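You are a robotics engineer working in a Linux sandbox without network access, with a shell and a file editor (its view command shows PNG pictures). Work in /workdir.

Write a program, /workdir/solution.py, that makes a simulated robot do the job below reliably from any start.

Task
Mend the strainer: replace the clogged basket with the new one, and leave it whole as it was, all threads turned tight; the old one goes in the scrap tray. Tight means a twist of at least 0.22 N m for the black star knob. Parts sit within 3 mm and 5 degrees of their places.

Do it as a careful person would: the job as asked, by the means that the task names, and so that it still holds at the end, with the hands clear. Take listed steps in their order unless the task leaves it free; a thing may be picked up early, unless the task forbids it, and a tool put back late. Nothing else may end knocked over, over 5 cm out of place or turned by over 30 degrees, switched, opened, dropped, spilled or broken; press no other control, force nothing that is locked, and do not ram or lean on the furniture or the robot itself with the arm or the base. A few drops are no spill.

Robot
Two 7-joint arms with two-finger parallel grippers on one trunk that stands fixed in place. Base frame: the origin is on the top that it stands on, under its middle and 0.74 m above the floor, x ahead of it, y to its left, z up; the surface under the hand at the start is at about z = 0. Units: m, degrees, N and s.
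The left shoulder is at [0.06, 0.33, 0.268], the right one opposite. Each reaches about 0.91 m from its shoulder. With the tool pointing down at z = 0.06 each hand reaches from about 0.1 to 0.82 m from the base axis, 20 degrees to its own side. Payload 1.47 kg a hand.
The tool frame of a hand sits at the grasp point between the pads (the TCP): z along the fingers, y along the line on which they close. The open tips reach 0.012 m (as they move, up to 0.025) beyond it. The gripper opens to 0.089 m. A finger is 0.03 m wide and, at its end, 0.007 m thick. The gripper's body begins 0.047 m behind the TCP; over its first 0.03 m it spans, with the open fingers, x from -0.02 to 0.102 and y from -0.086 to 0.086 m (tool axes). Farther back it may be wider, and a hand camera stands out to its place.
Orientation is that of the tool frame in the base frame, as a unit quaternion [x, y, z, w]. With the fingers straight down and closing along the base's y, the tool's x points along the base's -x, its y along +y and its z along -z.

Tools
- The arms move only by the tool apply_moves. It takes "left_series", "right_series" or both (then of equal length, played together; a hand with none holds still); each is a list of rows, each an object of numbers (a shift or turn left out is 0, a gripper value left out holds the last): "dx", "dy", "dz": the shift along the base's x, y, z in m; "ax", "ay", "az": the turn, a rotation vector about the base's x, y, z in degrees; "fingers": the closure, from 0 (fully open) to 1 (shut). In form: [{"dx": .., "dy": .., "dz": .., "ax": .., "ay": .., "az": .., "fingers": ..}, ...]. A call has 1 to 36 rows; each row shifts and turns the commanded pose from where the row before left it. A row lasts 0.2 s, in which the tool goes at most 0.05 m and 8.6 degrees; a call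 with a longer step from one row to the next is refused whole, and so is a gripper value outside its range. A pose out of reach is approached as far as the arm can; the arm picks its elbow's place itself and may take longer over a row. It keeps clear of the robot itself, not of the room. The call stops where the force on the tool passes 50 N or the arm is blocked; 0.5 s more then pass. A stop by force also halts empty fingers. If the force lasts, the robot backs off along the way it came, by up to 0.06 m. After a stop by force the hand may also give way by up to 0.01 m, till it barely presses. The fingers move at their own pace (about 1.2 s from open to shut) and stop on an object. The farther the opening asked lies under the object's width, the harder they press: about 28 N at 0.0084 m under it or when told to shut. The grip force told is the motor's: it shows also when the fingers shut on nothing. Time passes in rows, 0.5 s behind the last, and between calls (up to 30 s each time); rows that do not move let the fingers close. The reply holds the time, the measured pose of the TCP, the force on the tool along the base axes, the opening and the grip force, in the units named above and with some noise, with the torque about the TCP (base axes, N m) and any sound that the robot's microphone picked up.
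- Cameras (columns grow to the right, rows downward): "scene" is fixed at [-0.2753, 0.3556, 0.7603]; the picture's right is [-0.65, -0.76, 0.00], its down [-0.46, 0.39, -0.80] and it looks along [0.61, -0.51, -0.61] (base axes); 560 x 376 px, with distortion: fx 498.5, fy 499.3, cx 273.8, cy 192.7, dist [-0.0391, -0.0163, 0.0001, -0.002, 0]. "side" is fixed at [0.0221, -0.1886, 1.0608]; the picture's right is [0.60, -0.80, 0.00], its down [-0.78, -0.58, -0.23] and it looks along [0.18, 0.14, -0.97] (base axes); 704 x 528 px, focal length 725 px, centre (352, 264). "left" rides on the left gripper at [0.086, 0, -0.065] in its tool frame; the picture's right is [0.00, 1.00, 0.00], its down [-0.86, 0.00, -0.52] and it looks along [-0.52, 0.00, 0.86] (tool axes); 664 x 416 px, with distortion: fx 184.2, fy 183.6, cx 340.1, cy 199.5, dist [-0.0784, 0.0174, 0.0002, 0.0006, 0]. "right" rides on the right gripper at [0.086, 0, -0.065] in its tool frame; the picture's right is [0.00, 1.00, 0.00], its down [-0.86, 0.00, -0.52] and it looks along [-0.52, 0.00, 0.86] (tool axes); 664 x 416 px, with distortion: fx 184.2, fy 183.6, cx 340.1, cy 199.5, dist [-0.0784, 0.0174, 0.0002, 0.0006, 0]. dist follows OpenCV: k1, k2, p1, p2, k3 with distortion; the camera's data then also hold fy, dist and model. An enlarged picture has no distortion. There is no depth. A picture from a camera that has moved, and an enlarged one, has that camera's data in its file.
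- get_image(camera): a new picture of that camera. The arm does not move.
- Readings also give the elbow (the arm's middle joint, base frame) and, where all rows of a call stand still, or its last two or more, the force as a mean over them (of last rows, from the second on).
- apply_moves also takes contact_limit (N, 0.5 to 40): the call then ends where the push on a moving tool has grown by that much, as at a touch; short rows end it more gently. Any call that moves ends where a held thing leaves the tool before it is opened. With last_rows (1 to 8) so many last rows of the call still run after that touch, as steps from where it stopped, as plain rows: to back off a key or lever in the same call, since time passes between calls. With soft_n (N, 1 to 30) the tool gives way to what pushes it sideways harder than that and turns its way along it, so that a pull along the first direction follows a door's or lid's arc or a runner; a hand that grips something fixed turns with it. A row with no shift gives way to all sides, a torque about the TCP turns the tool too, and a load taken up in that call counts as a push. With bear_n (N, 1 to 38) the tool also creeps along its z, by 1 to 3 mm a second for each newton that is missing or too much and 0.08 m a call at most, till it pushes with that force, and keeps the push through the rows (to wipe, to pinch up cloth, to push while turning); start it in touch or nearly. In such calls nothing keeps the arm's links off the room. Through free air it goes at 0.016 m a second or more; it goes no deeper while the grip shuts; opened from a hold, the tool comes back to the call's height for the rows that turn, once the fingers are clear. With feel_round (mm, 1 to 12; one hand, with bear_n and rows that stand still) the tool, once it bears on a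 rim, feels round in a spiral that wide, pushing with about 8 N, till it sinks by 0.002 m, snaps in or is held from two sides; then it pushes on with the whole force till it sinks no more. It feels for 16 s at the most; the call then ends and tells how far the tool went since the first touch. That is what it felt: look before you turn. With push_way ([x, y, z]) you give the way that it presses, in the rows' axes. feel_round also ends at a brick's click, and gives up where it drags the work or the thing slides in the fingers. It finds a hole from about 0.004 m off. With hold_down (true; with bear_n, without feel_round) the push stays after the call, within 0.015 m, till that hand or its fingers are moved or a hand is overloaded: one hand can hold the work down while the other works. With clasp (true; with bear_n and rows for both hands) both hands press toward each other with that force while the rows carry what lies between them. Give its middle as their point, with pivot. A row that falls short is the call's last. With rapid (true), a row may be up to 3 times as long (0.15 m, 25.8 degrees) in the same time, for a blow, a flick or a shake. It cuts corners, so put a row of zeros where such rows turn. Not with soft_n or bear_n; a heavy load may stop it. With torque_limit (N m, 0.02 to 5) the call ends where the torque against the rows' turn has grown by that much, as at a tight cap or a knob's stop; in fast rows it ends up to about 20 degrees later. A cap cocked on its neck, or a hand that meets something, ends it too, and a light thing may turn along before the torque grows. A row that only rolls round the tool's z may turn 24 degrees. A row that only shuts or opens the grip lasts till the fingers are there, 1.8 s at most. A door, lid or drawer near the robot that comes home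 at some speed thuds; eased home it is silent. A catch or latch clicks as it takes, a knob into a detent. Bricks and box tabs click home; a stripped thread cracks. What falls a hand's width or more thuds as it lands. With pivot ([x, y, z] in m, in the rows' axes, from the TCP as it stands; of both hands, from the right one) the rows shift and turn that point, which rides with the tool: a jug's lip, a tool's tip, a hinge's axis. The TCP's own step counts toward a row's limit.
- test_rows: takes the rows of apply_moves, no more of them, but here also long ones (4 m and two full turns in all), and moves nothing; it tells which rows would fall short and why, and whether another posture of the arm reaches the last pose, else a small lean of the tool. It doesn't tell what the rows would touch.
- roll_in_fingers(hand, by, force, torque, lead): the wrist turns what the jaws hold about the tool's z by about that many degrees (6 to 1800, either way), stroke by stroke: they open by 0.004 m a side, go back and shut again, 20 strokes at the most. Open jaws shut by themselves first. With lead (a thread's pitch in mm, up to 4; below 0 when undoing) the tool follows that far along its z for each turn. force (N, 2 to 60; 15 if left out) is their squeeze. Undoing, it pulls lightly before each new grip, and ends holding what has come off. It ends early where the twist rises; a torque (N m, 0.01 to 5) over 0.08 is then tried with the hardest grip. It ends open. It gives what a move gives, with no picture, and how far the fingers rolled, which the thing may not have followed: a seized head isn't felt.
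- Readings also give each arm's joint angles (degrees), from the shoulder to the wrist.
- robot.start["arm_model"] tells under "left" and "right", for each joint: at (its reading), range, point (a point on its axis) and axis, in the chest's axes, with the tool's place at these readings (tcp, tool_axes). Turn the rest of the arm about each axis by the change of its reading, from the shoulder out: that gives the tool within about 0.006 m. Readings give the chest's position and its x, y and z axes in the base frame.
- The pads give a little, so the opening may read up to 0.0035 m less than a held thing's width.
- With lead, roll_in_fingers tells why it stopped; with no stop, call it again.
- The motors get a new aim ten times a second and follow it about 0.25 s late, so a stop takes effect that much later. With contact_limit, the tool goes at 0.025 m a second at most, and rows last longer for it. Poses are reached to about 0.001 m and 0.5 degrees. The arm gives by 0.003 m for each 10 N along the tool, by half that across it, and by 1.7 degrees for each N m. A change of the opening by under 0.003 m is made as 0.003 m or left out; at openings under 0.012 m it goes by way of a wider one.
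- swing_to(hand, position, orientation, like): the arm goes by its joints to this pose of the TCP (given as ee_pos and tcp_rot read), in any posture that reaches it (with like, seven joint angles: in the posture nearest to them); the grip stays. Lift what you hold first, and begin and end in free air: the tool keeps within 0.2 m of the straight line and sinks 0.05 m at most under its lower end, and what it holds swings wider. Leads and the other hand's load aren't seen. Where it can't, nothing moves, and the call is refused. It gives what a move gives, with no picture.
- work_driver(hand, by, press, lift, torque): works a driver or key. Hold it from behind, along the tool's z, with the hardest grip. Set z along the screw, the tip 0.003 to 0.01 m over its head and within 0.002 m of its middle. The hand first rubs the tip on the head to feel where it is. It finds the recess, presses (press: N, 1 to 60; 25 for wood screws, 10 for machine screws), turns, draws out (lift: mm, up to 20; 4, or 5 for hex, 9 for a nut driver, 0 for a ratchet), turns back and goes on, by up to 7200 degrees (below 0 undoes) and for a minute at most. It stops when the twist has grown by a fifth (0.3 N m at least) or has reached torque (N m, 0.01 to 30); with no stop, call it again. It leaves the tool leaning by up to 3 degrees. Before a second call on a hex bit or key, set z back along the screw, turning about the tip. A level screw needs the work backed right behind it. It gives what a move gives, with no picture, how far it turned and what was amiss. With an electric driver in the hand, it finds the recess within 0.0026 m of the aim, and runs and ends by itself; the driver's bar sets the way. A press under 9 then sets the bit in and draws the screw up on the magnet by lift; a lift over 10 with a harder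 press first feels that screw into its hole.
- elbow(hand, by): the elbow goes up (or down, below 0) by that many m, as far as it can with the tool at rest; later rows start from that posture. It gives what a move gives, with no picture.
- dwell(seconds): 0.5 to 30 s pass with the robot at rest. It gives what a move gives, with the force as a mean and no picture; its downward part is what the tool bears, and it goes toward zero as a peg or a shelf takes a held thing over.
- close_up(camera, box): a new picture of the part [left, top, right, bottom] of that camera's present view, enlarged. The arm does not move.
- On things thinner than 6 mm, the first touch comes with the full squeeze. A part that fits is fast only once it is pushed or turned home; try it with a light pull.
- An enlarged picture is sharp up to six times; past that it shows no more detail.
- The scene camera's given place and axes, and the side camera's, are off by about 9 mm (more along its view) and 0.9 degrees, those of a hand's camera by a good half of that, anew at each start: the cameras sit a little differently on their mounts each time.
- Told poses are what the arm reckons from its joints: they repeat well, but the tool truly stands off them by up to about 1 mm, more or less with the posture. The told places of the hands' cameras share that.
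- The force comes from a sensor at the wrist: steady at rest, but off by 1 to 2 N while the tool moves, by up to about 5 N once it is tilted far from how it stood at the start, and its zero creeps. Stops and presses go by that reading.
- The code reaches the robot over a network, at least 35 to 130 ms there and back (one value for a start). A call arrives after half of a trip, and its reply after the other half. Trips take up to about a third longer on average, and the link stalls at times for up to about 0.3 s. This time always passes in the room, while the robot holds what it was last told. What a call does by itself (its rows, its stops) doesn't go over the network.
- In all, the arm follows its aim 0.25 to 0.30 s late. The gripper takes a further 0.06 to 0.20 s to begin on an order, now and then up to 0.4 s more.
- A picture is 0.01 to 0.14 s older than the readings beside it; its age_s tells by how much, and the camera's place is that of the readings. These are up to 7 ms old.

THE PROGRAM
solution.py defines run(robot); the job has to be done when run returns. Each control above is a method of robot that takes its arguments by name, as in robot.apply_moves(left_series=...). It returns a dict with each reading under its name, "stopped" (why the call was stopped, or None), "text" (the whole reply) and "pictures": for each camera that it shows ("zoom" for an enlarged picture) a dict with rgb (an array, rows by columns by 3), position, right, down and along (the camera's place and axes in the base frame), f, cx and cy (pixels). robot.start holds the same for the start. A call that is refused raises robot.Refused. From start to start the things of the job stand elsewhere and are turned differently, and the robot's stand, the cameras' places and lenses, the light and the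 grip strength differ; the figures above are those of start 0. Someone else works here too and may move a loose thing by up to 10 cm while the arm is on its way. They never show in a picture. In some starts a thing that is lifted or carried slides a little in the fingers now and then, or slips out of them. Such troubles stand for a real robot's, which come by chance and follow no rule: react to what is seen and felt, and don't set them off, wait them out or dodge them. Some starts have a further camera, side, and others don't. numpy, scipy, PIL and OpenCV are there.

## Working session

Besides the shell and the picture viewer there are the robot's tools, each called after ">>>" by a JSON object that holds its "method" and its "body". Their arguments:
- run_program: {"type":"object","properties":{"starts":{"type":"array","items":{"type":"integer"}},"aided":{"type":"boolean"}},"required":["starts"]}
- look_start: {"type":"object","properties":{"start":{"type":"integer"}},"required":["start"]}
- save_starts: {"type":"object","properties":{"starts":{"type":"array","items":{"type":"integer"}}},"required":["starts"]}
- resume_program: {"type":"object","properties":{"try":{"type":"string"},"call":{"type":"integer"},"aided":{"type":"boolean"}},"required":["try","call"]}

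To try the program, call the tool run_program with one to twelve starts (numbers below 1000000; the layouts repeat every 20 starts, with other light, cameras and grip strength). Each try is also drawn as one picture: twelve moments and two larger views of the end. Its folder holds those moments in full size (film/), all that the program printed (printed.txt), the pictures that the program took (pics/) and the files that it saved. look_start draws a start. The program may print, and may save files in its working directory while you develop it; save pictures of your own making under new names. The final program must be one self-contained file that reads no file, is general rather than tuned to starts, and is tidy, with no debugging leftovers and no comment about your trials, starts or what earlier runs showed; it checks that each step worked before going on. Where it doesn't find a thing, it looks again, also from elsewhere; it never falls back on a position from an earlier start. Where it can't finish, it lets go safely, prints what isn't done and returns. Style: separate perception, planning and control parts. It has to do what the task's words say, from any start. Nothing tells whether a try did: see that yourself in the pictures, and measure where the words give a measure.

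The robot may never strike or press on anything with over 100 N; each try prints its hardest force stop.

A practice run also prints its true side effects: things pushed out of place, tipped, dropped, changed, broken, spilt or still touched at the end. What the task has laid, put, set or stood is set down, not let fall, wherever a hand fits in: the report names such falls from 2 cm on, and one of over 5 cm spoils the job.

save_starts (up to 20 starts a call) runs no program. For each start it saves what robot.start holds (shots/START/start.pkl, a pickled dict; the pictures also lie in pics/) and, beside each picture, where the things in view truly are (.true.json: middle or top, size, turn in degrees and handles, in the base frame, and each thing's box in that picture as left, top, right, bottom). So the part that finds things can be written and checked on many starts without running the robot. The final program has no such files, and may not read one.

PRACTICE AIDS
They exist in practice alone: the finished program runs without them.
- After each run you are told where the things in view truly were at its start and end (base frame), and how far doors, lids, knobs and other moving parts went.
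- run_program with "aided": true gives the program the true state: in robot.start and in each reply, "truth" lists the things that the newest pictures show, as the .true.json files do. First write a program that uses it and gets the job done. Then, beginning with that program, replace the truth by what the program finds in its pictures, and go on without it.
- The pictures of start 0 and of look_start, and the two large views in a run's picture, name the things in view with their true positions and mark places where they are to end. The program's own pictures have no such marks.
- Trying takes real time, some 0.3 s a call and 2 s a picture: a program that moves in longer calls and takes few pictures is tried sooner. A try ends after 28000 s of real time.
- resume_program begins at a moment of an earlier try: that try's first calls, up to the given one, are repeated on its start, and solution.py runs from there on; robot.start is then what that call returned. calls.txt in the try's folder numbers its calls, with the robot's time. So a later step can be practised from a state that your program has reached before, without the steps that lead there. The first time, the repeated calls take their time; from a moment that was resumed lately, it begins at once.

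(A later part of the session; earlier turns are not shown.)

```bash
cd /workdir/runs; ls; ls -la --time-style=full-iso */D.pkl; cut -c1-130 011*/printed.txt; grep -l refused */printed.txt; grep -h -o "out of reach.*" 01[1-9]*/printed.txt 02*/printed.txt
```

```text
002_start10
003_start16
004_start16
005_start16
006_start16
007_start16
008_start16
009_start16
010_start9
011_start0
011_start1
011_start11
011_start13
011_start14
011_start17
011_start2
011_start4
011_start5
011_start9
-rw-r--r-- 1 agent agent 16750373 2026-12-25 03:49:54.811636455 +0000 011_start0/D.pkl
-rw-r--r-- 1 agent agent 16750249 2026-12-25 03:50:13.223637128 +0000 011_start1/D.pkl
-rw-r--r-- 1 agent agent 16750128 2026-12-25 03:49:54.411636440 +0000 011_start11/D.pkl
-rw-r--r-- 1 agent agent 16750385 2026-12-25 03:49:52.639636375 +0000 011_start13/D.pkl
-rw-r--r-- 1 agent agent 16750373 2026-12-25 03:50:13.979637155 +0000 011_start14/D.pkl
-rw-r--r-- 1 agent agent 16750264 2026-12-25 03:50:12.335637095 +0000 011_start17/D.pkl
-rw-r--r-- 1 agent agent 16750252 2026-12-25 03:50:34.039637888 +0000 011_start2/D.pkl
-rw-r--r-- 1 agent agent 16750249 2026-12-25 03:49:53.383636403 +0000 011_start4/D.pkl
-rw-r--r-- 1 agent agent 16750385 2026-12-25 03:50:09.051636975 +0000 011_start5/D.pkl
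-rw-r--r-- 1 agent agent 16750249 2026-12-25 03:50:36.835637991 +0000 011_start9/D.pkl
  1 swing t=3.7/3 l p=[0.3297 0.3004 0.42  ] yaw=0.0 F=[-0.4, -0.2, -0.3] T=[0.04, -0.05, 0.0] gap=0.0888 gf=0.1  
[  6. -20.   0. 120.   0.  80.   6.] [7.2, -36.2, -0.6, 117.0, -0.3, 99.1, 6.6] [-0.07, 0.3469, 0.535]
  2 swing t=7.3/6 r p=[ 0.3298 -0.3003  0.4201] yaw=0.0 F=[-0.3, -0.1, 0.0] T=[0.02, -0.04, 0.0] gap=0.0888 gf=0.0  
[  6. -20.   0. 120.   0.  80.   6.] [6.7, -36.1, -0.3, 116.9, -0.1, 99.2, 6.4] [-0.0688, -0.3449, 0.536]
  7 swing t=11.1/16 l p=[0.1775 0.0043 0.3302] yaw=175.3 F=[-0.3, 0.3, -0.2] T=[-0.03, -0.04, 0.0] gap=0.0888 gf=0.1  
[  70.  -20.    0.  120.    0.   80. -115.] [68.2, -25.8, 1.6, 124.9, 0.5, 80.9, -115.1] [0.029, 0.4039, 0.555]
  8 go t=12.2/17 l p=[0.1785 0.0048 0.2904] yaw=174.8 F=[-0.3, -0.2, 0.0] T=[0.02, -0.04, -0.01] gap=0.0888 gf=0.0  
 12 go t=16.7/23 l p=[0.1405 0.036  0.2899] yaw=-74.5 F=[-0.1, -0.6, -0.4] T=[0.09, -0.01, -0.02] gap=0.0888 gf=0.0  
 16 go t=21.4/29 l p=[ 0.1237 -0.0109  0.2901] yaw=35.6 F=[-0.3, -0.2, -0.2] T=[0.04, -0.03, 0.0] gap=0.0888 gf=0.1  
 20 by t=23.6/35 l p=[ 0.1237 -0.0104  0.3398] yaw=35.4 F=[-0.2, -0.2, 0.0] T=[0.03, -0.04, 0.0] gap=0.0888 gf=0.0  
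 21 swing t=26.0/37 l p=[0.3298 0.3008 0.4198] yaw=0.2 F=[-0.3, -0.6, 0.0] T=[0.09, -0.03, 0.0] gap=0.0888 gf=0.0  
[  6. -20.   0. 120.   0.  80.   6.] [6.1, -36.1, 0.0, 117.0, 0.1, 99.1, 6.3] [-0.0701, 0.3442, 0.5361]
 22 swing t=29.0/39 r p=[0.123  0.0239 0.3297] yaw=-34.6 F=[0.0, -0.1, -0.2] T=[0.01, 0.01, 0.0] gap=0.0888 gf=0.0  
[ 80. -20.   0. 120.   0.  80. 114.] [80.2, -23.2, -0.3, 122.9, 0.0, 80.3, 114.5] [0.0489, -0.396, 0.5579]
 23 go t=29.8/41 r p=[0.1237 0.0242 0.291 ] yaw=-34.7 F=[-0.4, -0.2, 0.2] T=[0.03, -0.05, 0.0] gap=0.0888 gf=0.0  
 27 go t=34.5/47 r p=[ 0.1403 -0.0218  0.2903] yaw=75.5 F=[-0.5, -0.2, -0.1] T=[0.01, -0.07, 0.0] gap=0.0888 gf=0.2  
 31 go t=39.1/53 r p=[0.1784 0.0105 0.29  ] yaw=-174.6 F=[0.1, -0.3, 0.2] T=[0.03, 0.0, 0.0] gap=0.0888 gf=0.0  
 35 by t=41.4/58 r p=[0.1777 0.0105 0.3407] yaw=-174.8 F=[-0.6, -0.2, 0.1] T=[0.03, -0.09, 0.0] gap=0.0888 gf=0.1  
 36 swing t=44.7/61 r p=[ 0.3302 -0.2998  0.4196] yaw=-0.2 F=[-0.4, 0.0, -0.1] T=[0.0, -0.05, 0.0] gap=0.0888 gf=0.1  
[  6. -20.   0. 120.   0.  80.   6.] [5.9, -36.1, 0.3, 117.0, 0.1, 99.1, 6.4] [-0.0689, -0.343, 0.5358]
  1 swing t=3.4/2 l p=[0.3298 0.3    0.4198] yaw=-0.1 F=[-0.3, -0.1, 0.3] T=[0.02, -0.04, 0.0] gap=0.0889 gf=0.1  head pan, tilt: 
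[  6. -20.   0. 120.   0.  80.   6.] [4.9, -35.9, 0.9, 116.8, 0.5, 99.4, 5.6] [-0.069, 0.3399, 0.536]
  2 swing t=6.8/5 r p=[ 0.3301 -0.3003  0.4199] yaw=-0.1 F=[0.0, 0.2, 0.2] T=[-0.03, -0.01, -0.01] gap=0.0889 gf=0.1  head pan, ti
[  6. -20.   0. 120.   0.  80.   6.] [5.6, -36.2, 0.4, 117.0, 0.2, 99.0, 6.0] [-0.0699, -0.3422, 0.535]
  7 swing t=10.3/14 l p=[ 0.2899 -0.1484  0.3298] yaw=-177.5 F=[-0.3, -0.1, 0.3] T=[0.03, -0.03, 0.0] gap=0.0889 gf=0.1  head pan,
[  64.  -20.    0.  120.    0.   80. -113.] [60.9, 10.5, 3.8, 87.4, -0.7, 82.1, -112.8] [0.1081, 0.2372, 0.5473]
  8 go t=11.2/15 l p=[ 0.29   -0.1485  0.2899] yaw=-177.5 F=[0.3, 0.1, 0.1] T=[-0.01, 0.05, 0.0] gap=0.0889 gf=0.0  head pan, tilt
 12 go t=15.6/22 l p=[ 0.2479 -0.1223  0.29  ] yaw=-67.2 F=[0.3, 0.1, 0.1] T=[-0.01, 0.04, 0.0] gap=0.0889 gf=0.0  head pan, tilt:
 16 go t=20.0/28 l p=[ 0.2364 -0.1701  0.291 ] yaw=42.8 F=[0.1, 0.1, -0.2] T=[-0.01, 0.02, 0.0] gap=0.0889 gf=0.1  head pan, tilt:
 20 by t=22.0/33 l p=[ 0.2369 -0.1694  0.3396] yaw=42.6 F=[0.3, 0.1, -0.3] T=[-0.02, 0.05, 0.0] gap=0.0889 gf=0.1  head pan, tilt:
 21 swing t=24.9/35 l p=[0.3299 0.3005 0.4201] yaw=0.1 F=[0.1, 0.0, 0.0] T=[0.0, 0.03, 0.0] gap=0.0889 gf=0.0  head pan, tilt: [-2
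[  6. -20.   0. 120.   0.  80.   6.] [6.0, -36.1, 0.2, 116.9, 0.0, 99.2, 6.3] [-0.07, 0.343, 0.5359]
 22 swing t=27.8/37 r p=[ 0.2489 -0.1221  0.33  ] yaw=-68.2 F=[0.3, 0.6, 0.0] T=[-0.09, 0.03, 0.0] gap=0.0889 gf=0.1  head pan, ti
[ 48. -20.   0. 120.   0.  80. 116.] [44.5, -38.8, 2.2, 133.7, 1.3, 85.2, 114.4] [-0.0432, -0.429, 0.529]
 23 go t=28.8/39 r p=[ 0.2492 -0.1218  0.2902] yaw=-67.7 F=[0.1, 0.4, 0.4] T=[-0.07, 0.0, 0.01] gap=0.0889 gf=0.1  head pan, tilt:
 27 go t=33.2/44 r p=[ 0.2371 -0.1702  0.2896] yaw=41.9 F=[0.1, 0.7, 0.4] T=[-0.11, 0.01, 0.0] gap=0.0889 gf=0.1  head pan, tilt: 
 31 go t=37.7/50 r p=[ 0.2866 -0.164   0.2905] yaw=152.1 F=[-0.2, 0.6, 0.5] T=[-0.08, -0.02, 0.01] gap=0.0889 gf=0.1  head pan, ti
 35 by t=39.8/54 r p=[ 0.2866 -0.1637  0.3403] yaw=151.9 F=[0.0, -0.1, 0.3] T=[0.0, -0.01, 0.0] gap=0.0889 gf=0.1  head pan, tilt:
 36 swing t=42.5/56 r p=[ 0.3306 -0.2998  0.4203] yaw=-0.0 F=[0.4, 0.5, 0.5] T=[-0.07, 0.06, 0.01] gap=0.0889 gf=0.0  head pan, ti
[  6. -20.   0. 120.   0.  80.   6.] [6.2, -35.9, 0.1, 116.7, 0.0, 99.3, 6.3] [-0.0681, -0.3441, 0.5361]
  1 swing t=3.7/3 l p=[0.3298 0.3004 0.4203] yaw=0.1 F=[0.1, 0.0, 0.0] T=[0.0, 0.01, 0.01] gap=0.0889 gf=0.0  
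[  6. -20.   0. 120.   0.  80.   6.] [5.0, -36.2, 0.7, 117.0, 0.5, 99.1, 5.8] [-0.0699, 0.3408, 0.535]
  2 swing t=7.2/6 r p=[ 0.3295 -0.3004  0.4201] yaw=-0.2 F=[0.1, 0.1, -0.1] T=[-0.01, 0.02, 0.0] gap=0.0889 gf=0.1  
[  6. -20.   0. 120.   0.  80.   6.] [6.2, -36.0, 0.0, 116.8, 0.1, 99.3, 6.4] [-0.0689, -0.344, 0.5359]
  7 swing t=10.6/15 l p=[0.5252 0.0059 0.3297] yaw=-147.8 F=[0.0, 0.1, -0.1] T=[0.0, -0.01, 0.01] gap=0.0889 gf=0.1  
[  35.  -20.    0.  120.    0.   80. -113.] [33.0, 18.7, 2.4, 76.2, -0.6, 85.2, -112.5] [0.179, 0.2501, 0.529]
  8 go t=11.5/15 l p=[0.5252 0.0057 0.2901] yaw=-147.7 F=[0.0, -0.1, -0.2] T=[0.01, 0.0, 0.01] gap=0.0889 gf=0.1  
 12 go t=15.7/21 l p=[0.4763 0.0094 0.2899] yaw=-37.6 F=[-0.2, 0.2, 0.0] T=[-0.02, -0.03, 0.0] gap=0.0889 gf=0.1  
 16 go t=20.0/27 l p=[ 0.4906 -0.0387  0.2903] yaw=72.8 F=[-0.1, 0.2, 0.2] T=[-0.02, -0.02, 0.01] gap=0.0889 gf=0.2  
 20 by t=21.9/32 l p=[ 0.4903 -0.0389  0.3396] yaw=72.8 F=[-0.2, 0.0, -0.2] T=[0.0, -0.03, 0.01] gap=0.0889 gf=0.0  
 21 swing t=24.6/34 l p=[0.3296 0.3002 0.4198] yaw=0.1 F=[0.0, 0.1, 0.0] T=[-0.01, 0.01, 0.0] gap=0.0889 gf=0.1  
[  6. -20.   0. 120.   0.  80.   6.] [5.8, -36.2, 0.4, 117.0, 0.0, 99.1, 6.2] [-0.07, 0.3429, 0.5359]
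 22 swing t=27.5/37 r p=[0.4916 0.0194 0.3297] yaw=-73.9 F=[0.4, -0.2, 0.1] T=[0.04, 0.05, 0.01] gap=0.0889 gf=0.1  
[ 39. -20.   0. 120.   0.  80. 113.] [45.0, 16.2, -7.3, 79.8, 1.8, 84.4, 111.7] [0.1578, -0.2411, 0.5349]
 23 go t=29.0/39 r p=[0.4917 0.0183 0.291 ] yaw=-73.8 F=[0.0, 0.0, 0.1] T=[0.01, 0.0, 0.0] gap=0.0889 gf=0.1  
 27 go t=34.0/45 r p=[ 0.4767 -0.0278  0.2885] yaw=35.7 F=[0.0, 0.0, 0.1] T=[-0.01, 0.0, 0.01] gap=0.0889 gf=0.0  
 31 go t=38.3/52 r p=[ 0.5237 -0.0262  0.2905] yaw=146.3 F=[-0.1, -0.1, 0.1] T=[0.03, -0.02, 0.0] gap=0.0889 gf=0.0  
 35 by t=40.2/57 r p=[ 0.5239 -0.0265  0.3407] yaw=146.2 F=[0.1, -0.1, 0.0] T=[0.02, 0.02, 0.01] gap=0.0889 gf=0.1  
 36 swing t=43.3/60 r p=[ 0.3298 -0.3003  0.4194] yaw=-0.1 F=[0.2, 0.0, -0.3] T=[0.0, 0.01, 0.01] gap=0.0889 gf=0.1  
[  6. -20.   0. 120.   0.  80.   6.] [5.6, -36.2, 0.4, 117.1, 0.2, 99.0, 6.1] [-0.07, -0.342, 0.5359]
  1 swing t=3.7/3 r p=[ 0.3299 -0.2998  0.4197] yaw=-0.1 F=[0.1, 0.1, -0.1] T=[-0.01, 0.03, 0.0] gap=0.0887 gf=0.1  
[  6. -20.   0. 120.   0.  80.   6.] [7.0, -36.1, -0.4, 116.9, -0.2, 99.2, 6.8] [-0.0688, -0.3458, 0.536]
  2 swing t=7.6/6 l p=[0.3293 0.3    0.4202] yaw=-0.1 F=[0.1, 0.0, 0.1] T=[0.0, 0.01, -0.01] gap=0.0887 gf=0.1  
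[  6. -20.   0. 120.   0.  80.   6.] [5.7, -36.2, 0.4, 117.0, 0.2, 99.2, 6.0] [-0.07, 0.3431, 0.5351]
  7 swing t=11.4/12 l p=[0.5253 0.0268 0.3299] yaw=-146.0 F=[0.2, 0.0, -0.1] T=[0.0, 0.03, 0.0] gap=0.0887 gf=0.1  
[  33.  -20.    0.  120.    0.   80. -113.] [31.5, 16.0, 1.9, 80.0, -0.5, 84.1, -112.5] [0.1711, 0.26, 0.535]
  8 go t=12.4/13 l p=[0.5247 0.0272 0.29  ] yaw=-145.9 F=[0.1, -0.3, -0.1] T=[0.04, 0.01, 0.0] gap=0.0887 gf=0.0  
 12 go t=17.4/20 l p=[0.4754 0.0271 0.2904] yaw=-36.2 F=[0.2, -0.2, 0.0] T=[0.02, 0.02, 0.0] gap=0.0887 gf=0.2  
 16 go t=22.1/25 l p=[ 0.491  -0.0176  0.2903] yaw=74.3 F=[0.1, -0.1, 0.0] T=[0.01, 0.02, 0.0] gap=0.0887 gf=0.1  
 20 by t=24.7/30 l p=[ 0.4907 -0.0178  0.3398] yaw=74.2 F=[-0.1, 0.2, 0.3] T=[-0.02, -0.01, -0.01] gap=0.0887 gf=0.1  
 21 swing t=27.6/33 l p=[0.3301 0.3006 0.4194] yaw=0.1 F=[0.0, 0.0, -0.1] T=[0.0, 0.01, 0.01] gap=0.0887 gf=0.0  
[  6. -20.   0. 120.   0.  80.   6.] [6.0, -36.0, 0.1, 116.9, 0.1, 99.2, 6.2] [-0.0692, 0.3431, 0.536]
 22 swing t=30.6/35 r p=[0.4909 0.039  0.3299] yaw=-72.2 F=[0.0, -0.3, -0.1] T=[0.06, 0.01, 0.0] gap=0.0887 gf=0.0  
[ 41. -20.   0. 120.   0.  80. 113.] [44.1, 18.7, -4.5, 76.2, 1.3, 85.1, 111.9] [0.1659, -0.233, 0.5289]
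 23 go t=31.5/36 r p=[0.4912 0.0387 0.2905] yaw=-72.0 F=[-0.4, -0.8, 0.2] T=[0.11, -0.04, -0.01] gap=0.0887 gf=0.0  
 27 go t=36.2/42 r p=[ 0.4754 -0.0084  0.2907] yaw=37.4 F=[-0.1, -0.1, 0.1] T=[0.01, -0.01, 0.0] gap=0.0887 gf=0.0  
 31 go t=40.9/49 r p=[ 0.5263 -0.0053  0.2903] yaw=147.7 F=[0.0, -0.2, 0.1] T=[0.02, 0.0, -0.01] gap=0.0887 gf=0.1  
 35 by t=44.2/56 r p=[ 0.5263 -0.0056  0.3399] yaw=147.5 F=[0.3, -0.1, 0.3] T=[0.01, 0.05, -0.01] gap=0.0887 gf=0.2  
 36 swing t=48.2/59 r p=[ 0.3298 -0.2998  0.4204] yaw=0.2 F=[0.1, 0.0, 0.1] T=[0.01, 0.02, -0.01] gap=0.0887 gf=0.1  
[  6. -20.   0. 120.   0.  80.   6.] [6.0, -36.1, 0.3, 116.9, 0.0, 99.2, 6.1] [-0.0691, -0.3429, 0.5361]
  1 swing t=3.4/3 l p=[0.3295 0.3    0.4203] yaw=0.1 F=[0.1, 0.0, 0.0] T=[0.0, 0.0, 0.0] gap=0.0889 gf=0.1  
[  6. -20.   0. 120.   0.  80.   6.] [4.6, -36.4, 1.0, 117.1, 0.6, 99.1, 5.7] [-0.071, 0.34, 0.535]
  2 swing t=7.0/6 r p=[ 0.3299 -0.3002  0.4193] yaw=0.1 F=[0.3, -0.2, -0.2] T=[0.04, 0.03, 0.0] gap=0.0889 gf=0.1  
[  6. -20.   0. 120.   0.  80.   6.] [5.0, -36.2, 0.8, 117.1, 0.5, 99.0, 5.6] [-0.0699, -0.3409, 0.5349]
  7 swing t=10.5/14 l p=[ 0.2897 -0.0461  0.3295] yaw=-172.5 F=[0.0, 0.1, 0.0] T=[-0.01, -0.01, 0.0] gap=0.0889 gf=0.0  
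[  59.  -20.    0.  120.    0.   80. -114.] [61.2, -7.4, -2.3, 108.4, -0.4, 79.2, -113.6] [0.0688, 0.3189, 0.565]
  8 go t=11.3/15 l p=[ 0.2898 -0.0455  0.2908] yaw=-171.9 F=[-0.3, 0.2, -0.1] T=[-0.01, -0.05, 0.0] gap=0.0889 gf=0.0  
 12 go t=15.7/21 l p=[ 0.2464 -0.0233  0.2901] yaw=-62.1 F=[0.0, 0.3, -0.1] T=[-0.03, 0.0, 0.0] gap=0.0889 gf=0.2  
 16 go t=20.0/27 l p=[ 0.2389 -0.0728  0.2902] yaw=47.9 F=[0.0, 0.1, 0.0] T=[-0.01, 0.01, 0.0] gap=0.0889 gf=0.0  
 20 by t=21.9/32 l p=[ 0.2391 -0.072   0.3404] yaw=47.8 F=[0.0, 0.0, -0.2] T=[0.0, 0.01, 0.0] gap=0.0889 gf=0.0  
 21 swing t=24.8/34 l p=[0.3303 0.2999 0.4197] yaw=-0.2 F=[0.1, -0.3, -0.2] T=[0.05, 0.01, 0.0] gap=0.0889 gf=0.2  
[  6. -20.   0. 120.   0.  80.   6.] [6.3, -36.1, 0.0, 117.0, 0.1, 99.0, 6.1] [-0.0701, 0.344, 0.536]
 22 swing t=27.6/37 r p=[ 0.2422 -0.0251  0.3297] yaw=-55.5 F=[0.3, 0.0, 0.1] T=[0.0, 0.04, 0.01] gap=0.0889 gf=0.0  
[ 59. -20.   0. 120.   0.  80. 115.] [58.5, -23.8, 0.5, 123.3, 0.2, 80.8, 114.4] [0.0231, -0.3889, 0.557]
 23 go t=28.6/38 r p=[ 0.2436 -0.0253  0.2899] yaw=-55.5 F=[0.0, 0.0, -0.2] T=[0.0, 0.01, 0.01] gap=0.0889 gf=0.1  
 27 go t=32.9/44 r p=[ 0.2423 -0.0747  0.2903] yaw=54.7 F=[0.3, 0.2, 0.0] T=[-0.02, 0.04, 0.0] gap=0.0889 gf=0.0  
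 31 go t=37.4/50 r p=[ 0.2887 -0.0573  0.2904] yaw=164.4 F=[-0.3, 0.5, 0.3] T=[-0.06, -0.03, 0.0] gap=0.0889 gf=0.1  
 35 by t=39.4/54 r p=[ 0.2883 -0.0575  0.3406] yaw=164.3 F=[0.4, 0.3, 0.0] T=[-0.04, 0.06, 0.01] gap=0.0889 gf=0.0  
 36 swing t=42.1/56 r p=[ 0.3299 -0.2998  0.4196] yaw=0.0 F=[0.1, 0.1, 0.0] T=[-0.01, 0.01, 0.0] gap=0.0889 gf=0.1  
[  6. -20.   0. 120.   0.  80.   6.] [6.1, -36.1, 0.1, 117.0, 0.2, 99.1, 6.2] [-0.069, -0.344, 0.5359]
  1 swing t=3.7/3 l p=[0.3297 0.3005 0.4201] yaw=0.1 F=[0.2, -0.2, -0.1] T=[0.03, 0.02, 0.0] gap=0.0888 gf=0.1  
[  6. -20.   0. 120.   0.  80.   6.] [6.1, -36.3, -0.1, 117.0, 0.3, 99.1, 6.2] [-0.07, 0.344, 0.5349]
  2 swing t=7.3/6 r p=[ 0.3297 -0.3004  0.42  ] yaw=0.1 F=[0.0, 0.4, 0.1] T=[-0.05, 0.0, 0.0] gap=0.0888 gf=0.0  
[  6. -20.   0. 120.   0.  80.   6.] [6.8, -36.0, -0.3, 116.8, -0.1, 99.3, 6.4] [-0.069, -0.3461, 0.5361]
  7 swing t=10.6/15 l p=[0.5248 0.0265 0.3296] yaw=-146.0 F=[0.2, 0.2, 0.0] T=[-0.04, 0.03, 0.01] gap=0.0888 gf=0.1  
[  33.  -20.    0.  120.    0.   80. -113.] [32.4, 16.1, 1.0, 79.8, -0.5, 84.4, -112.6] [0.1711, 0.2591, 0.535]
  8 go t=11.6/15 l p=[0.5252 0.0275 0.2896] yaw=-146.0 F=[0.0, 0.1, 0.3] T=[-0.01, -0.01, 0.0] gap=0.0888 gf=0.0  
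 12 go t=15.8/22 l p=[0.4759 0.0271 0.2901] yaw=-36.1 F=[0.4, 0.2, 0.1] T=[-0.03, 0.06, -0.01] gap=0.0888 gf=0.1  
 16 go t=20.1/27 l p=[ 0.4915 -0.0191  0.2907] yaw=74.5 F=[0.3, 0.7, 0.3] T=[-0.09, 0.05, -0.01] gap=0.0888 gf=0.1  
 20 by t=22.0/32 l p=[ 0.491  -0.0186  0.3399] yaw=74.3 F=[0.4, 0.1, 0.1] T=[-0.01, 0.06, -0.01] gap=0.0888 gf=0.1  
 21 swing t=24.8/35 l p=[0.33   0.3    0.4197] yaw=-0.1 F=[0.3, -0.2, 0.4] T=[0.03, 0.03, 0.0] gap=0.0888 gf=0.1  
[  6. -20.   0. 120.   0.  80.   6.] [6.3, -36.0, 0.0, 116.9, 0.1, 99.2, 6.2] [-0.0691, 0.3441, 0.536]
 22 swing t=27.6/37 r p=[0.4913 0.0387 0.3296] yaw=-72.4 F=[0.0, -0.3, -0.3] T=[0.06, -0.02, 0.0] gap=0.0888 gf=0.0  
[ 41. -20.   0. 120.   0.  80. 113.] [44.2, 18.6, -4.7, 76.4, 1.4, 84.9, 112.1] [0.1659, -0.2331, 0.5288]
 23 go t=28.6/39 r p=[0.49   0.0386 0.2904] yaw=-72.4 F=[0.0, 0.1, -0.3] T=[-0.01, 0.0, -0.01] gap=0.0888 gf=0.1  
 27 go t=32.8/45 r p=[ 0.4763 -0.0073  0.2903] yaw=38.2 F=[0.1, 0.0, 0.2] T=[0.01, 0.0, 0.0] gap=0.0888 gf=0.0  
 31 go t=37.2/51 r p=[ 0.5257 -0.0058  0.2903] yaw=147.7 F=[-0.2, 0.0, -0.1] T=[0.0, -0.04, 0.0] gap=0.0888 gf=0.0  
 35 by t=39.1/55 r p=[ 0.5254 -0.0065  0.3402] yaw=147.7 F=[-0.2, 0.0, -0.6] T=[0.0, -0.04, -0.01] gap=0.0888 gf=0.2  
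 36 swing t=42.1/58 r p=[ 0.3294 -0.2997  0.4194] yaw=-0.3 F=[0.0, 0.2, -0.3] T=[-0.02, -0.02, 0.0] gap=0.0888 gf=0.0  
[  6. -20.   0. 120.   0.  80.   6.] [5.8, -36.2, 0.4, 117.1, 0.2, 99.1, 6.4] [-0.07, -0.343, 0.535]
  1 swing t=3.4/3 l p=[0.3299 0.3006 0.42  ] yaw=-0.1 F=[-0.1, -0.1, -0.1] T=[0.01, -0.02, 0.0] gap=0.0888 gf=0.0  
[  6. -20.   0. 120.   0.  80.   6.] [5.8, -36.2, 0.2, 117.0, 0.2, 99.1, 5.9] [-0.0699, 0.343, 0.536]
  2 swing t=6.8/6 r p=[ 0.33   -0.3002  0.4204] yaw=-0.1 F=[0.2, -0.2, 0.2] T=[0.04, 0.03, 0.0] gap=0.0888 gf=0.0  
[  6. -20.   0. 120.   0.  80.   6.] [5.5, -36.1, 0.4, 116.9, 0.4, 99.2, 5.9] [-0.0698, -0.3422, 0.536]
  7 swing t=10.1/16 l p=[ 0.339  -0.0954  0.3299] yaw=-169.7 F=[-0.1, -0.2, 0.0] T=[0.03, -0.01, 0.0] gap=0.0888 gf=0.1  
[  57.  -20.    0.  120.    0.   80. -113.] [53.4, 5.9, 3.6, 93.1, -0.5, 81.0, -112.6] [0.1059, 0.262, 0.5539]
  8 go t=11.0/17 l p=[ 0.3394 -0.0937  0.2893] yaw=-170.2 F=[-0.1, -0.1, -0.1] T=[0.01, -0.02, 0.0] gap=0.0888 gf=0.2  
 12 go t=15.2/23 l p=[ 0.2956 -0.0741  0.2899] yaw=-59.7 F=[0.1, -0.1, 0.1] T=[0.02, 0.01, 0.0] gap=0.0888 gf=0.1  
 16 go t=19.5/29 l p=[ 0.2897 -0.1236  0.2902] yaw=50.4 F=[0.0, 0.0, 0.1] T=[0.0, 0.0, 0.0] gap=0.0888 gf=0.0  
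 20 by t=21.3/33 l p=[ 0.2893 -0.1233  0.3399] yaw=50.2 F=[-0.3, -0.3, -0.6] T=[0.04, -0.05, -0.01] gap=0.0888 gf=0.0  
 21 swing t=24.2/36 l p=[0.3304 0.3004 0.4199] yaw=0.2 F=[0.0, -0.5, 0.1] T=[0.08, 0.0, 0.0] gap=0.0888 gf=0.0  
[  6. -20.   0. 120.   0.  80.   6.] [6.2, -36.0, -0.1, 116.9, 0.2, 99.2, 6.4] [-0.069, 0.3441, 0.5359]
 22 swing t=27.1/38 r p=[ 0.298  -0.0719  0.3301] yaw=-67.6 F=[0.0, -0.4, 0.1] T=[0.07, 0.0, -0.01] gap=0.0888 gf=0.1  
[ 47. -20.   0. 120.   0.  80. 115.] [46.6, -24.7, 0.7, 124.1, 0.1, 80.8, 114.7] [0.0081, -0.3842, 0.556]
 23 go t=28.0/40 r p=[ 0.299  -0.0731  0.2895] yaw=-67.5 F=[0.2, -0.3, 0.7] T=[0.05, 0.03, -0.01] gap=0.0888 gf=0.1  
 27 go t=32.4/45 r p=[ 0.2879 -0.1201  0.2896] yaw=43.0 F=[0.6, 0.1, 0.3] T=[-0.01, 0.08, 0.0] gap=0.0888 gf=0.0  
 31 go t=36.8/52 r p=[ 0.3369 -0.1131  0.2896] yaw=153.0 F=[0.2, 0.0, 0.2] T=[0.01, 0.03, -0.01] gap=0.0888 gf=0.0  
 35 by t=38.6/56 r p=[ 0.336  -0.1136  0.3392] yaw=152.8 F=[0.7, 0.1, 0.3] T=[-0.01, 0.1, -0.01] gap=0.0888 gf=0.0  
 36 swing t=41.3/58 r p=[ 0.3299 -0.2998  0.42  ] yaw=-0.2 F=[0.2, -0.2, 0.2] T=[0.04, 0.02, 0.0] gap=0.0888 gf=0.0  
[  6. -20.   0. 120.   0.  80.   6.] [5.9, -36.0, 0.3, 116.9, 0.1, 99.3, 6.4] [-0.069, -0.3429, 0.536]
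  1 swing t=3.7/3 r p=[ 0.3303 -0.3     0.4199] yaw=0.1 F=[0.0, 0.1, 0.1] T=[-0.01, 0.0, 0.01] gap=0.0887 gf=0.0  
[  6. -20.   0. 120.   0.  80.   6.] [6.6, -36.1, -0.3, 117.0, 0.0, 99.1, 6.3] [-0.0691, -0.3449, 0.5359]
  2 swing t=7.3/6 l p=[0.3299 0.3    0.4199] yaw=0.1 F=[0.1, 0.2, 0.1] T=[-0.02, 0.02, 0.0] gap=0.0887 gf=0.0  
[  6. -20.   0. 120.   0.  80.   6.] [6.6, -36.2, -0.1, 117.0, -0.2, 99.1, 6.6] [-0.07, 0.345, 0.5358]
  7 swing t=10.9/14 l p=[0.5254 0.0057 0.3299] yaw=-147.7 F=[0.2, 0.3, 0.2] T=[-0.02, 0.04, 0.01] gap=0.0887 gf=0.0  
[  35.  -20.    0.  120.    0.   80. -113.] [32.4, 18.5, 3.2, 76.5, -1.2, 84.9, -112.1] [0.1792, 0.251, 0.5288]
  8 go t=11.8/14 l p=[0.5252 0.0061 0.2896] yaw=-147.6 F=[0.6, -0.2, -0.6] T=[0.03, 0.08, 0.0] gap=0.0887 gf=0.0  
 12 go t=16.3/21 l p=[0.4761 0.0092 0.2903] yaw=-37.8 F=[0.5, 0.1, 0.1] T=[0.0, 0.07, 0.0] gap=0.0887 gf=0.1  
 16 go t=20.6/27 l p=[ 0.4919 -0.039   0.2904] yaw=72.8 F=[0.3, 0.1, 0.0] T=[-0.01, 0.06, 0.0] gap=0.0887 gf=0.1  
 20 by t=22.7/32 l p=[ 0.4914 -0.0381  0.3399] yaw=72.6 F=[0.6, 0.5, 0.3] T=[-0.06, 0.1, 0.0] gap=0.0887 gf=0.1  
 21 swing t=25.6/35 l p=[0.3298 0.3    0.4197] yaw=0.1 F=[1.1, 0.6, -0.2] T=[-0.07, 0.16, -0.01] gap=0.0887 gf=0.0  
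[  6. -20.   0. 120.   0.  80.   6.] [6.0, -36.1, 0.1, 117.0, 0.3, 99.1, 6.2] [-0.0699, 0.344, 0.5358]
 22 swing t=28.4/38 r p=[0.4917 0.0195 0.3298] yaw=-73.9 F=[-0.2, 0.3, 0.2] T=[-0.05, -0.01, 0.0] gap=0.0887 gf=0.0  
[ 39. -20.   0. 120.   0.  80. 113.] [38.1, 15.8, 1.1, 80.2, -0.2, 83.9, 113.1] [0.162, -0.2492, 0.5358]
 23 go t=29.4/39 r p=[0.4915 0.0181 0.29  ] yaw=-73.9 F=[0.0, 0.2, 0.2] T=[-0.03, -0.01, 0.01] gap=0.0887 gf=0.1  
 27 go t=33.7/45 r p=[ 0.4759 -0.0278  0.2898] yaw=36.2 F=[0.1, -0.1, 0.1] T=[0.01, 0.01, 0.0] gap=0.0887 gf=0.0  
 31 go t=38.1/52 r p=[ 0.525  -0.0264  0.2905] yaw=146.2 F=[-0.3, -0.1, 0.2] T=[0.01, -0.04, 0.01] gap=0.0887 gf=0.1  
 35 by t=40.0/57 r p=[ 0.525  -0.0267  0.3401] yaw=146.1 F=[0.1, -0.1, 0.1] T=[0.01, 0.02, 0.01] gap=0.0887 gf=0.0  
 36 swing t=43.1/59 r p=[ 0.3297 -0.3004  0.4204] yaw=-0.1 F=[0.3, -0.1, 0.3] T=[0.02, 0.05, 0.01] gap=0.0887 gf=0.0  
[  6. -20.   0. 120.   0.  80.   6.] [6.1, -36.0, 0.0, 116.8, 0.2, 99.4, 6.2] [-0.0691, -0.344, 0.536]
  1 swing t=3.6/3 r p=[ 0.3298 -0.2997  0.4202] yaw=-0.0 F=[0.2, 0.5, -0.1] T=[-0.07, 0.02, 0.0] gap=0.0887 gf=0.1  
[  6. -20.   0. 120.   0.  80.   6.] [5.3, -36.2, 0.6, 117.0, 0.5, 99.1, 5.9] [-0.0703, -0.3419, 0.536]
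  2 swing t=7.2/5 l p=[0.3299 0.3    0.42  ] yaw=-0.1 F=[0.3, 0.1, 0.2] T=[-0.01, 0.06, 0.01] gap=0.0887 gf=0.0  
[  6. -20.   0. 120.   0.  80.   6.] [5.6, -36.0, 0.5, 116.9, 0.3, 99.2, 5.9] [-0.0691, 0.342, 0.536]
  7 swing t=11.1/16 l p=[0.3814 0.2271 0.3298] yaw=-132.5 F=[0.2, 0.0, 0.4] T=[0.02, 0.03, 0.01] gap=0.0887 gf=0.0  
[  18.  -20.    0.  120.    0.   80. -115.] [19.7, -27.3, -1.5, 126.1, -0.7, 81.5, -114.0] [-0.0218, 0.3609, 0.5522]
  8 go t=12.0/17 l p=[0.3806 0.2271 0.2897] yaw=-132.8 F=[0.2, 0.3, 0.4] T=[-0.04, 0.04, 0.02] gap=0.0887 gf=0.1  
 12 go t=16.6/23 l p=[0.3331 0.2158 0.2901] yaw=-22.3 F=[0.0, 0.0, 0.2] T=[0.01, 0.0, 0.01] gap=0.0887 gf=0.0  
 16 go t=21.1/29 l p=[0.3605 0.1752 0.2902] yaw=87.2 F=[0.2, 0.1, 0.2] T=[-0.01, 0.03, 0.0] gap=0.0887 gf=0.0  
 20 by t=23.4/34 l p=[0.3601 0.1752 0.3405] yaw=87.2 F=[0.0, 0.0, 0.4] T=[0.02, 0.0, 0.01] gap=0.0887 gf=0.0  
 21 swing t=25.8/36 l p=[0.3305 0.2999 0.4198] yaw=0.0 F=[0.0, 0.0, 0.3] T=[0.0, 0.0, 0.0] gap=0.0887 gf=0.1  
[  6. -20.   0. 120.   0.  80.   6.] [6.1, -36.0, 0.2, 116.9, 0.0, 99.1, 6.2] [-0.069, 0.3441, 0.5358]
refused it found no way there; nothing moved
 22 go t=29.4/40 r p=[0.3399 0.1725 0.3038] yaw=-44.2 F=[0.4, 0.1, -0.3] T=[-0.01, 0.06, 0.0] gap=0.0887 gf=0.1  right hand out of
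 26 go t=32.6/47 r p=[0.3418 0.1741 0.3005] yaw=-21.3 F=[-0.1, 0.1, -0.5] T=[-0.01, -0.02, 0.0] gap=0.0887 gf=0.0  right hand out 
 30 go t=34.7/51 r p=[0.3417 0.174  0.3004] yaw=-21.4 F=[-0.1, 0.2, -0.6] T=[-0.03, -0.01, 0.0] gap=0.0887 gf=0.0  right hand out 
 34 by t=36.9/55 r p=[0.342  0.1737 0.3506] yaw=-21.4 F=[0.4, -1.3, -0.3] T=[0.17, 0.05, -0.02] gap=0.0887 gf=0.0  
 35 swing t=39.6/57 r p=[ 0.3296 -0.3004  0.4195] yaw=0.2 F=[0.0, -0.2, -0.4] T=[0.04, 0.01, -0.01] gap=0.0887 gf=0.0  
[  6. -20.   0. 120.   0.  80.   6.] [7.0, -36.0, -0.5, 116.8, -0.2, 99.4, 6.4] [-0.0691, -0.346, 0.5359]
  1 swing t=3.6/3 l p=[0.3297 0.3004 0.42  ] yaw=0.1 F=[-0.1, 0.0, 0.5] T=[0.0, -0.01, 0.0] gap=0.0887 gf=0.1  
[  6. -20.   0. 120.   0.  80.   6.] [5.9, -36.1, 0.2, 116.9, 0.2, 99.2, 6.2] [-0.0699, 0.343, 0.5359]
  2 swing t=7.2/6 r p=[ 0.3296 -0.2997  0.4201] yaw=0.1 F=[-0.1, -0.3, -0.1] T=[0.05, -0.02, 0.0] gap=0.0887 gf=0.1  
[  6. -20.   0. 120.   0.  80.   6.] [4.8, -36.2, 0.9, 117.0, 0.6, 99.1, 5.5] [-0.0698, -0.3399, 0.535]
  7 swing t=10.9/16 l p=[ 0.2398 -0.1006  0.3298] yaw=179.2 F=[-0.2, -0.1, -0.1] T=[0.01, -0.03, 0.01] gap=0.0887 gf=0.1  
[  67.  -20.    0.  120.    0.   80. -113.] [60.0, -2.4, 7.1, 102.8, 0.5, 79.8, -113.8] [0.074, 0.2919, 0.5632]
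  8 go t=11.8/16 l p=[ 0.2399 -0.0999  0.2904] yaw=179.4 F=[-0.1, 0.2, 0.0] T=[-0.04, -0.02, 0.01] gap=0.0887 gf=0.1  
 12 go t=16.5/22 l p=[ 0.2007 -0.0723  0.2906] yaw=-70.7 F=[-0.1, 0.0, 0.2] T=[-0.01, -0.02, 0.0] gap=0.0887 gf=0.1  
 16 go t=21.1/28 l p=[ 0.187  -0.1182  0.2896] yaw=39.4 F=[-0.1, 0.2, 0.0] T=[-0.04, -0.02, 0.01] gap=0.0887 gf=0.1  
 20 by t=23.2/33 l p=[ 0.1868 -0.1183  0.34  ] yaw=39.2 F=[-0.2, 0.3, 0.3] T=[-0.03, -0.02, 0.0] gap=0.0887 gf=0.1  
 21 swing t=26.2/36 l p=[0.33   0.2999 0.4197] yaw=0.1 F=[0.2, 0.3, 0.1] T=[-0.05, 0.03, 0.0] gap=0.0887 gf=0.0  
[  6. -20.   0. 120.   0.  80.   6.] [6.2, -36.2, 0.1, 117.1, 0.0, 99.0, 6.4] [-0.0701, 0.344, 0.5359]
 22 swing t=29.2/39 r p=[ 0.1921 -0.0763  0.33  ] yaw=-52.8 F=[0.3, -0.4, -0.4] T=[0.06, 0.04, 0.0] gap=0.0887 gf=0.1  
[ 63. -20.   0. 120.   0.  80. 116.] [59.9, -37.8, 1.9, 133.1, 1.1, 84.7, 114.1] [-0.011, -0.4481, 0.5321]
 23 go t=30.3/40 r p=[ 0.1924 -0.076   0.2902] yaw=-53.3 F=[0.2, 0.1, -0.1] T=[-0.02, 0.03, 0.0] gap=0.0887 gf=0.0  
 27 go t=34.9/45 r p=[ 0.1932 -0.1248  0.2899] yaw=56.9 F=[0.3, 0.1, -0.4] T=[-0.01, 0.05, 0.0] gap=0.0887 gf=0.0  
 31 go t=39.5/51 r p=[ 0.2395 -0.1061  0.2899] yaw=166.8 F=[0.3, -0.1, 0.2] T=[0.02, 0.04, 0.0] gap=0.0887 gf=0.0  
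 35 by t=41.8/56 r p=[ 0.239  -0.1069  0.3399] yaw=166.7 F=[0.1, -0.2, -0.7] T=[0.04, 0.02, 0.0] gap=0.0887 gf=0.1  
 36 swing t=45.0/59 r p=[ 0.3297 -0.3     0.4202] yaw=0.0 F=[0.4, 0.0, -0.5] T=[0.01, 0.07, 0.0] gap=0.0887 gf=0.0  
[  6. -20.   0. 120.   0.  80.   6.] [6.0, -36.2, 0.2, 117.0, 0.1, 99.1, 6.2] [-0.0702, -0.3439, 0.5361]
011_start5/printed.txt
out of reach, approached as far as the arm can: row 13 (row 13: the arm would meet the other arm; short by 0.018 m and 2.0 degrees)
out of reach, approached as far as the arm can: row 4 (row 4: the arm would meet the other arm; short by 0.001 m and 7.0 degrees)
out of reach, approached as far as the arm can: row 1 (row 1: the arm would meet the other arm; short by 0.003 m and 8.0 degrees)grep: 02*/printed.txt: No such file or directory
```

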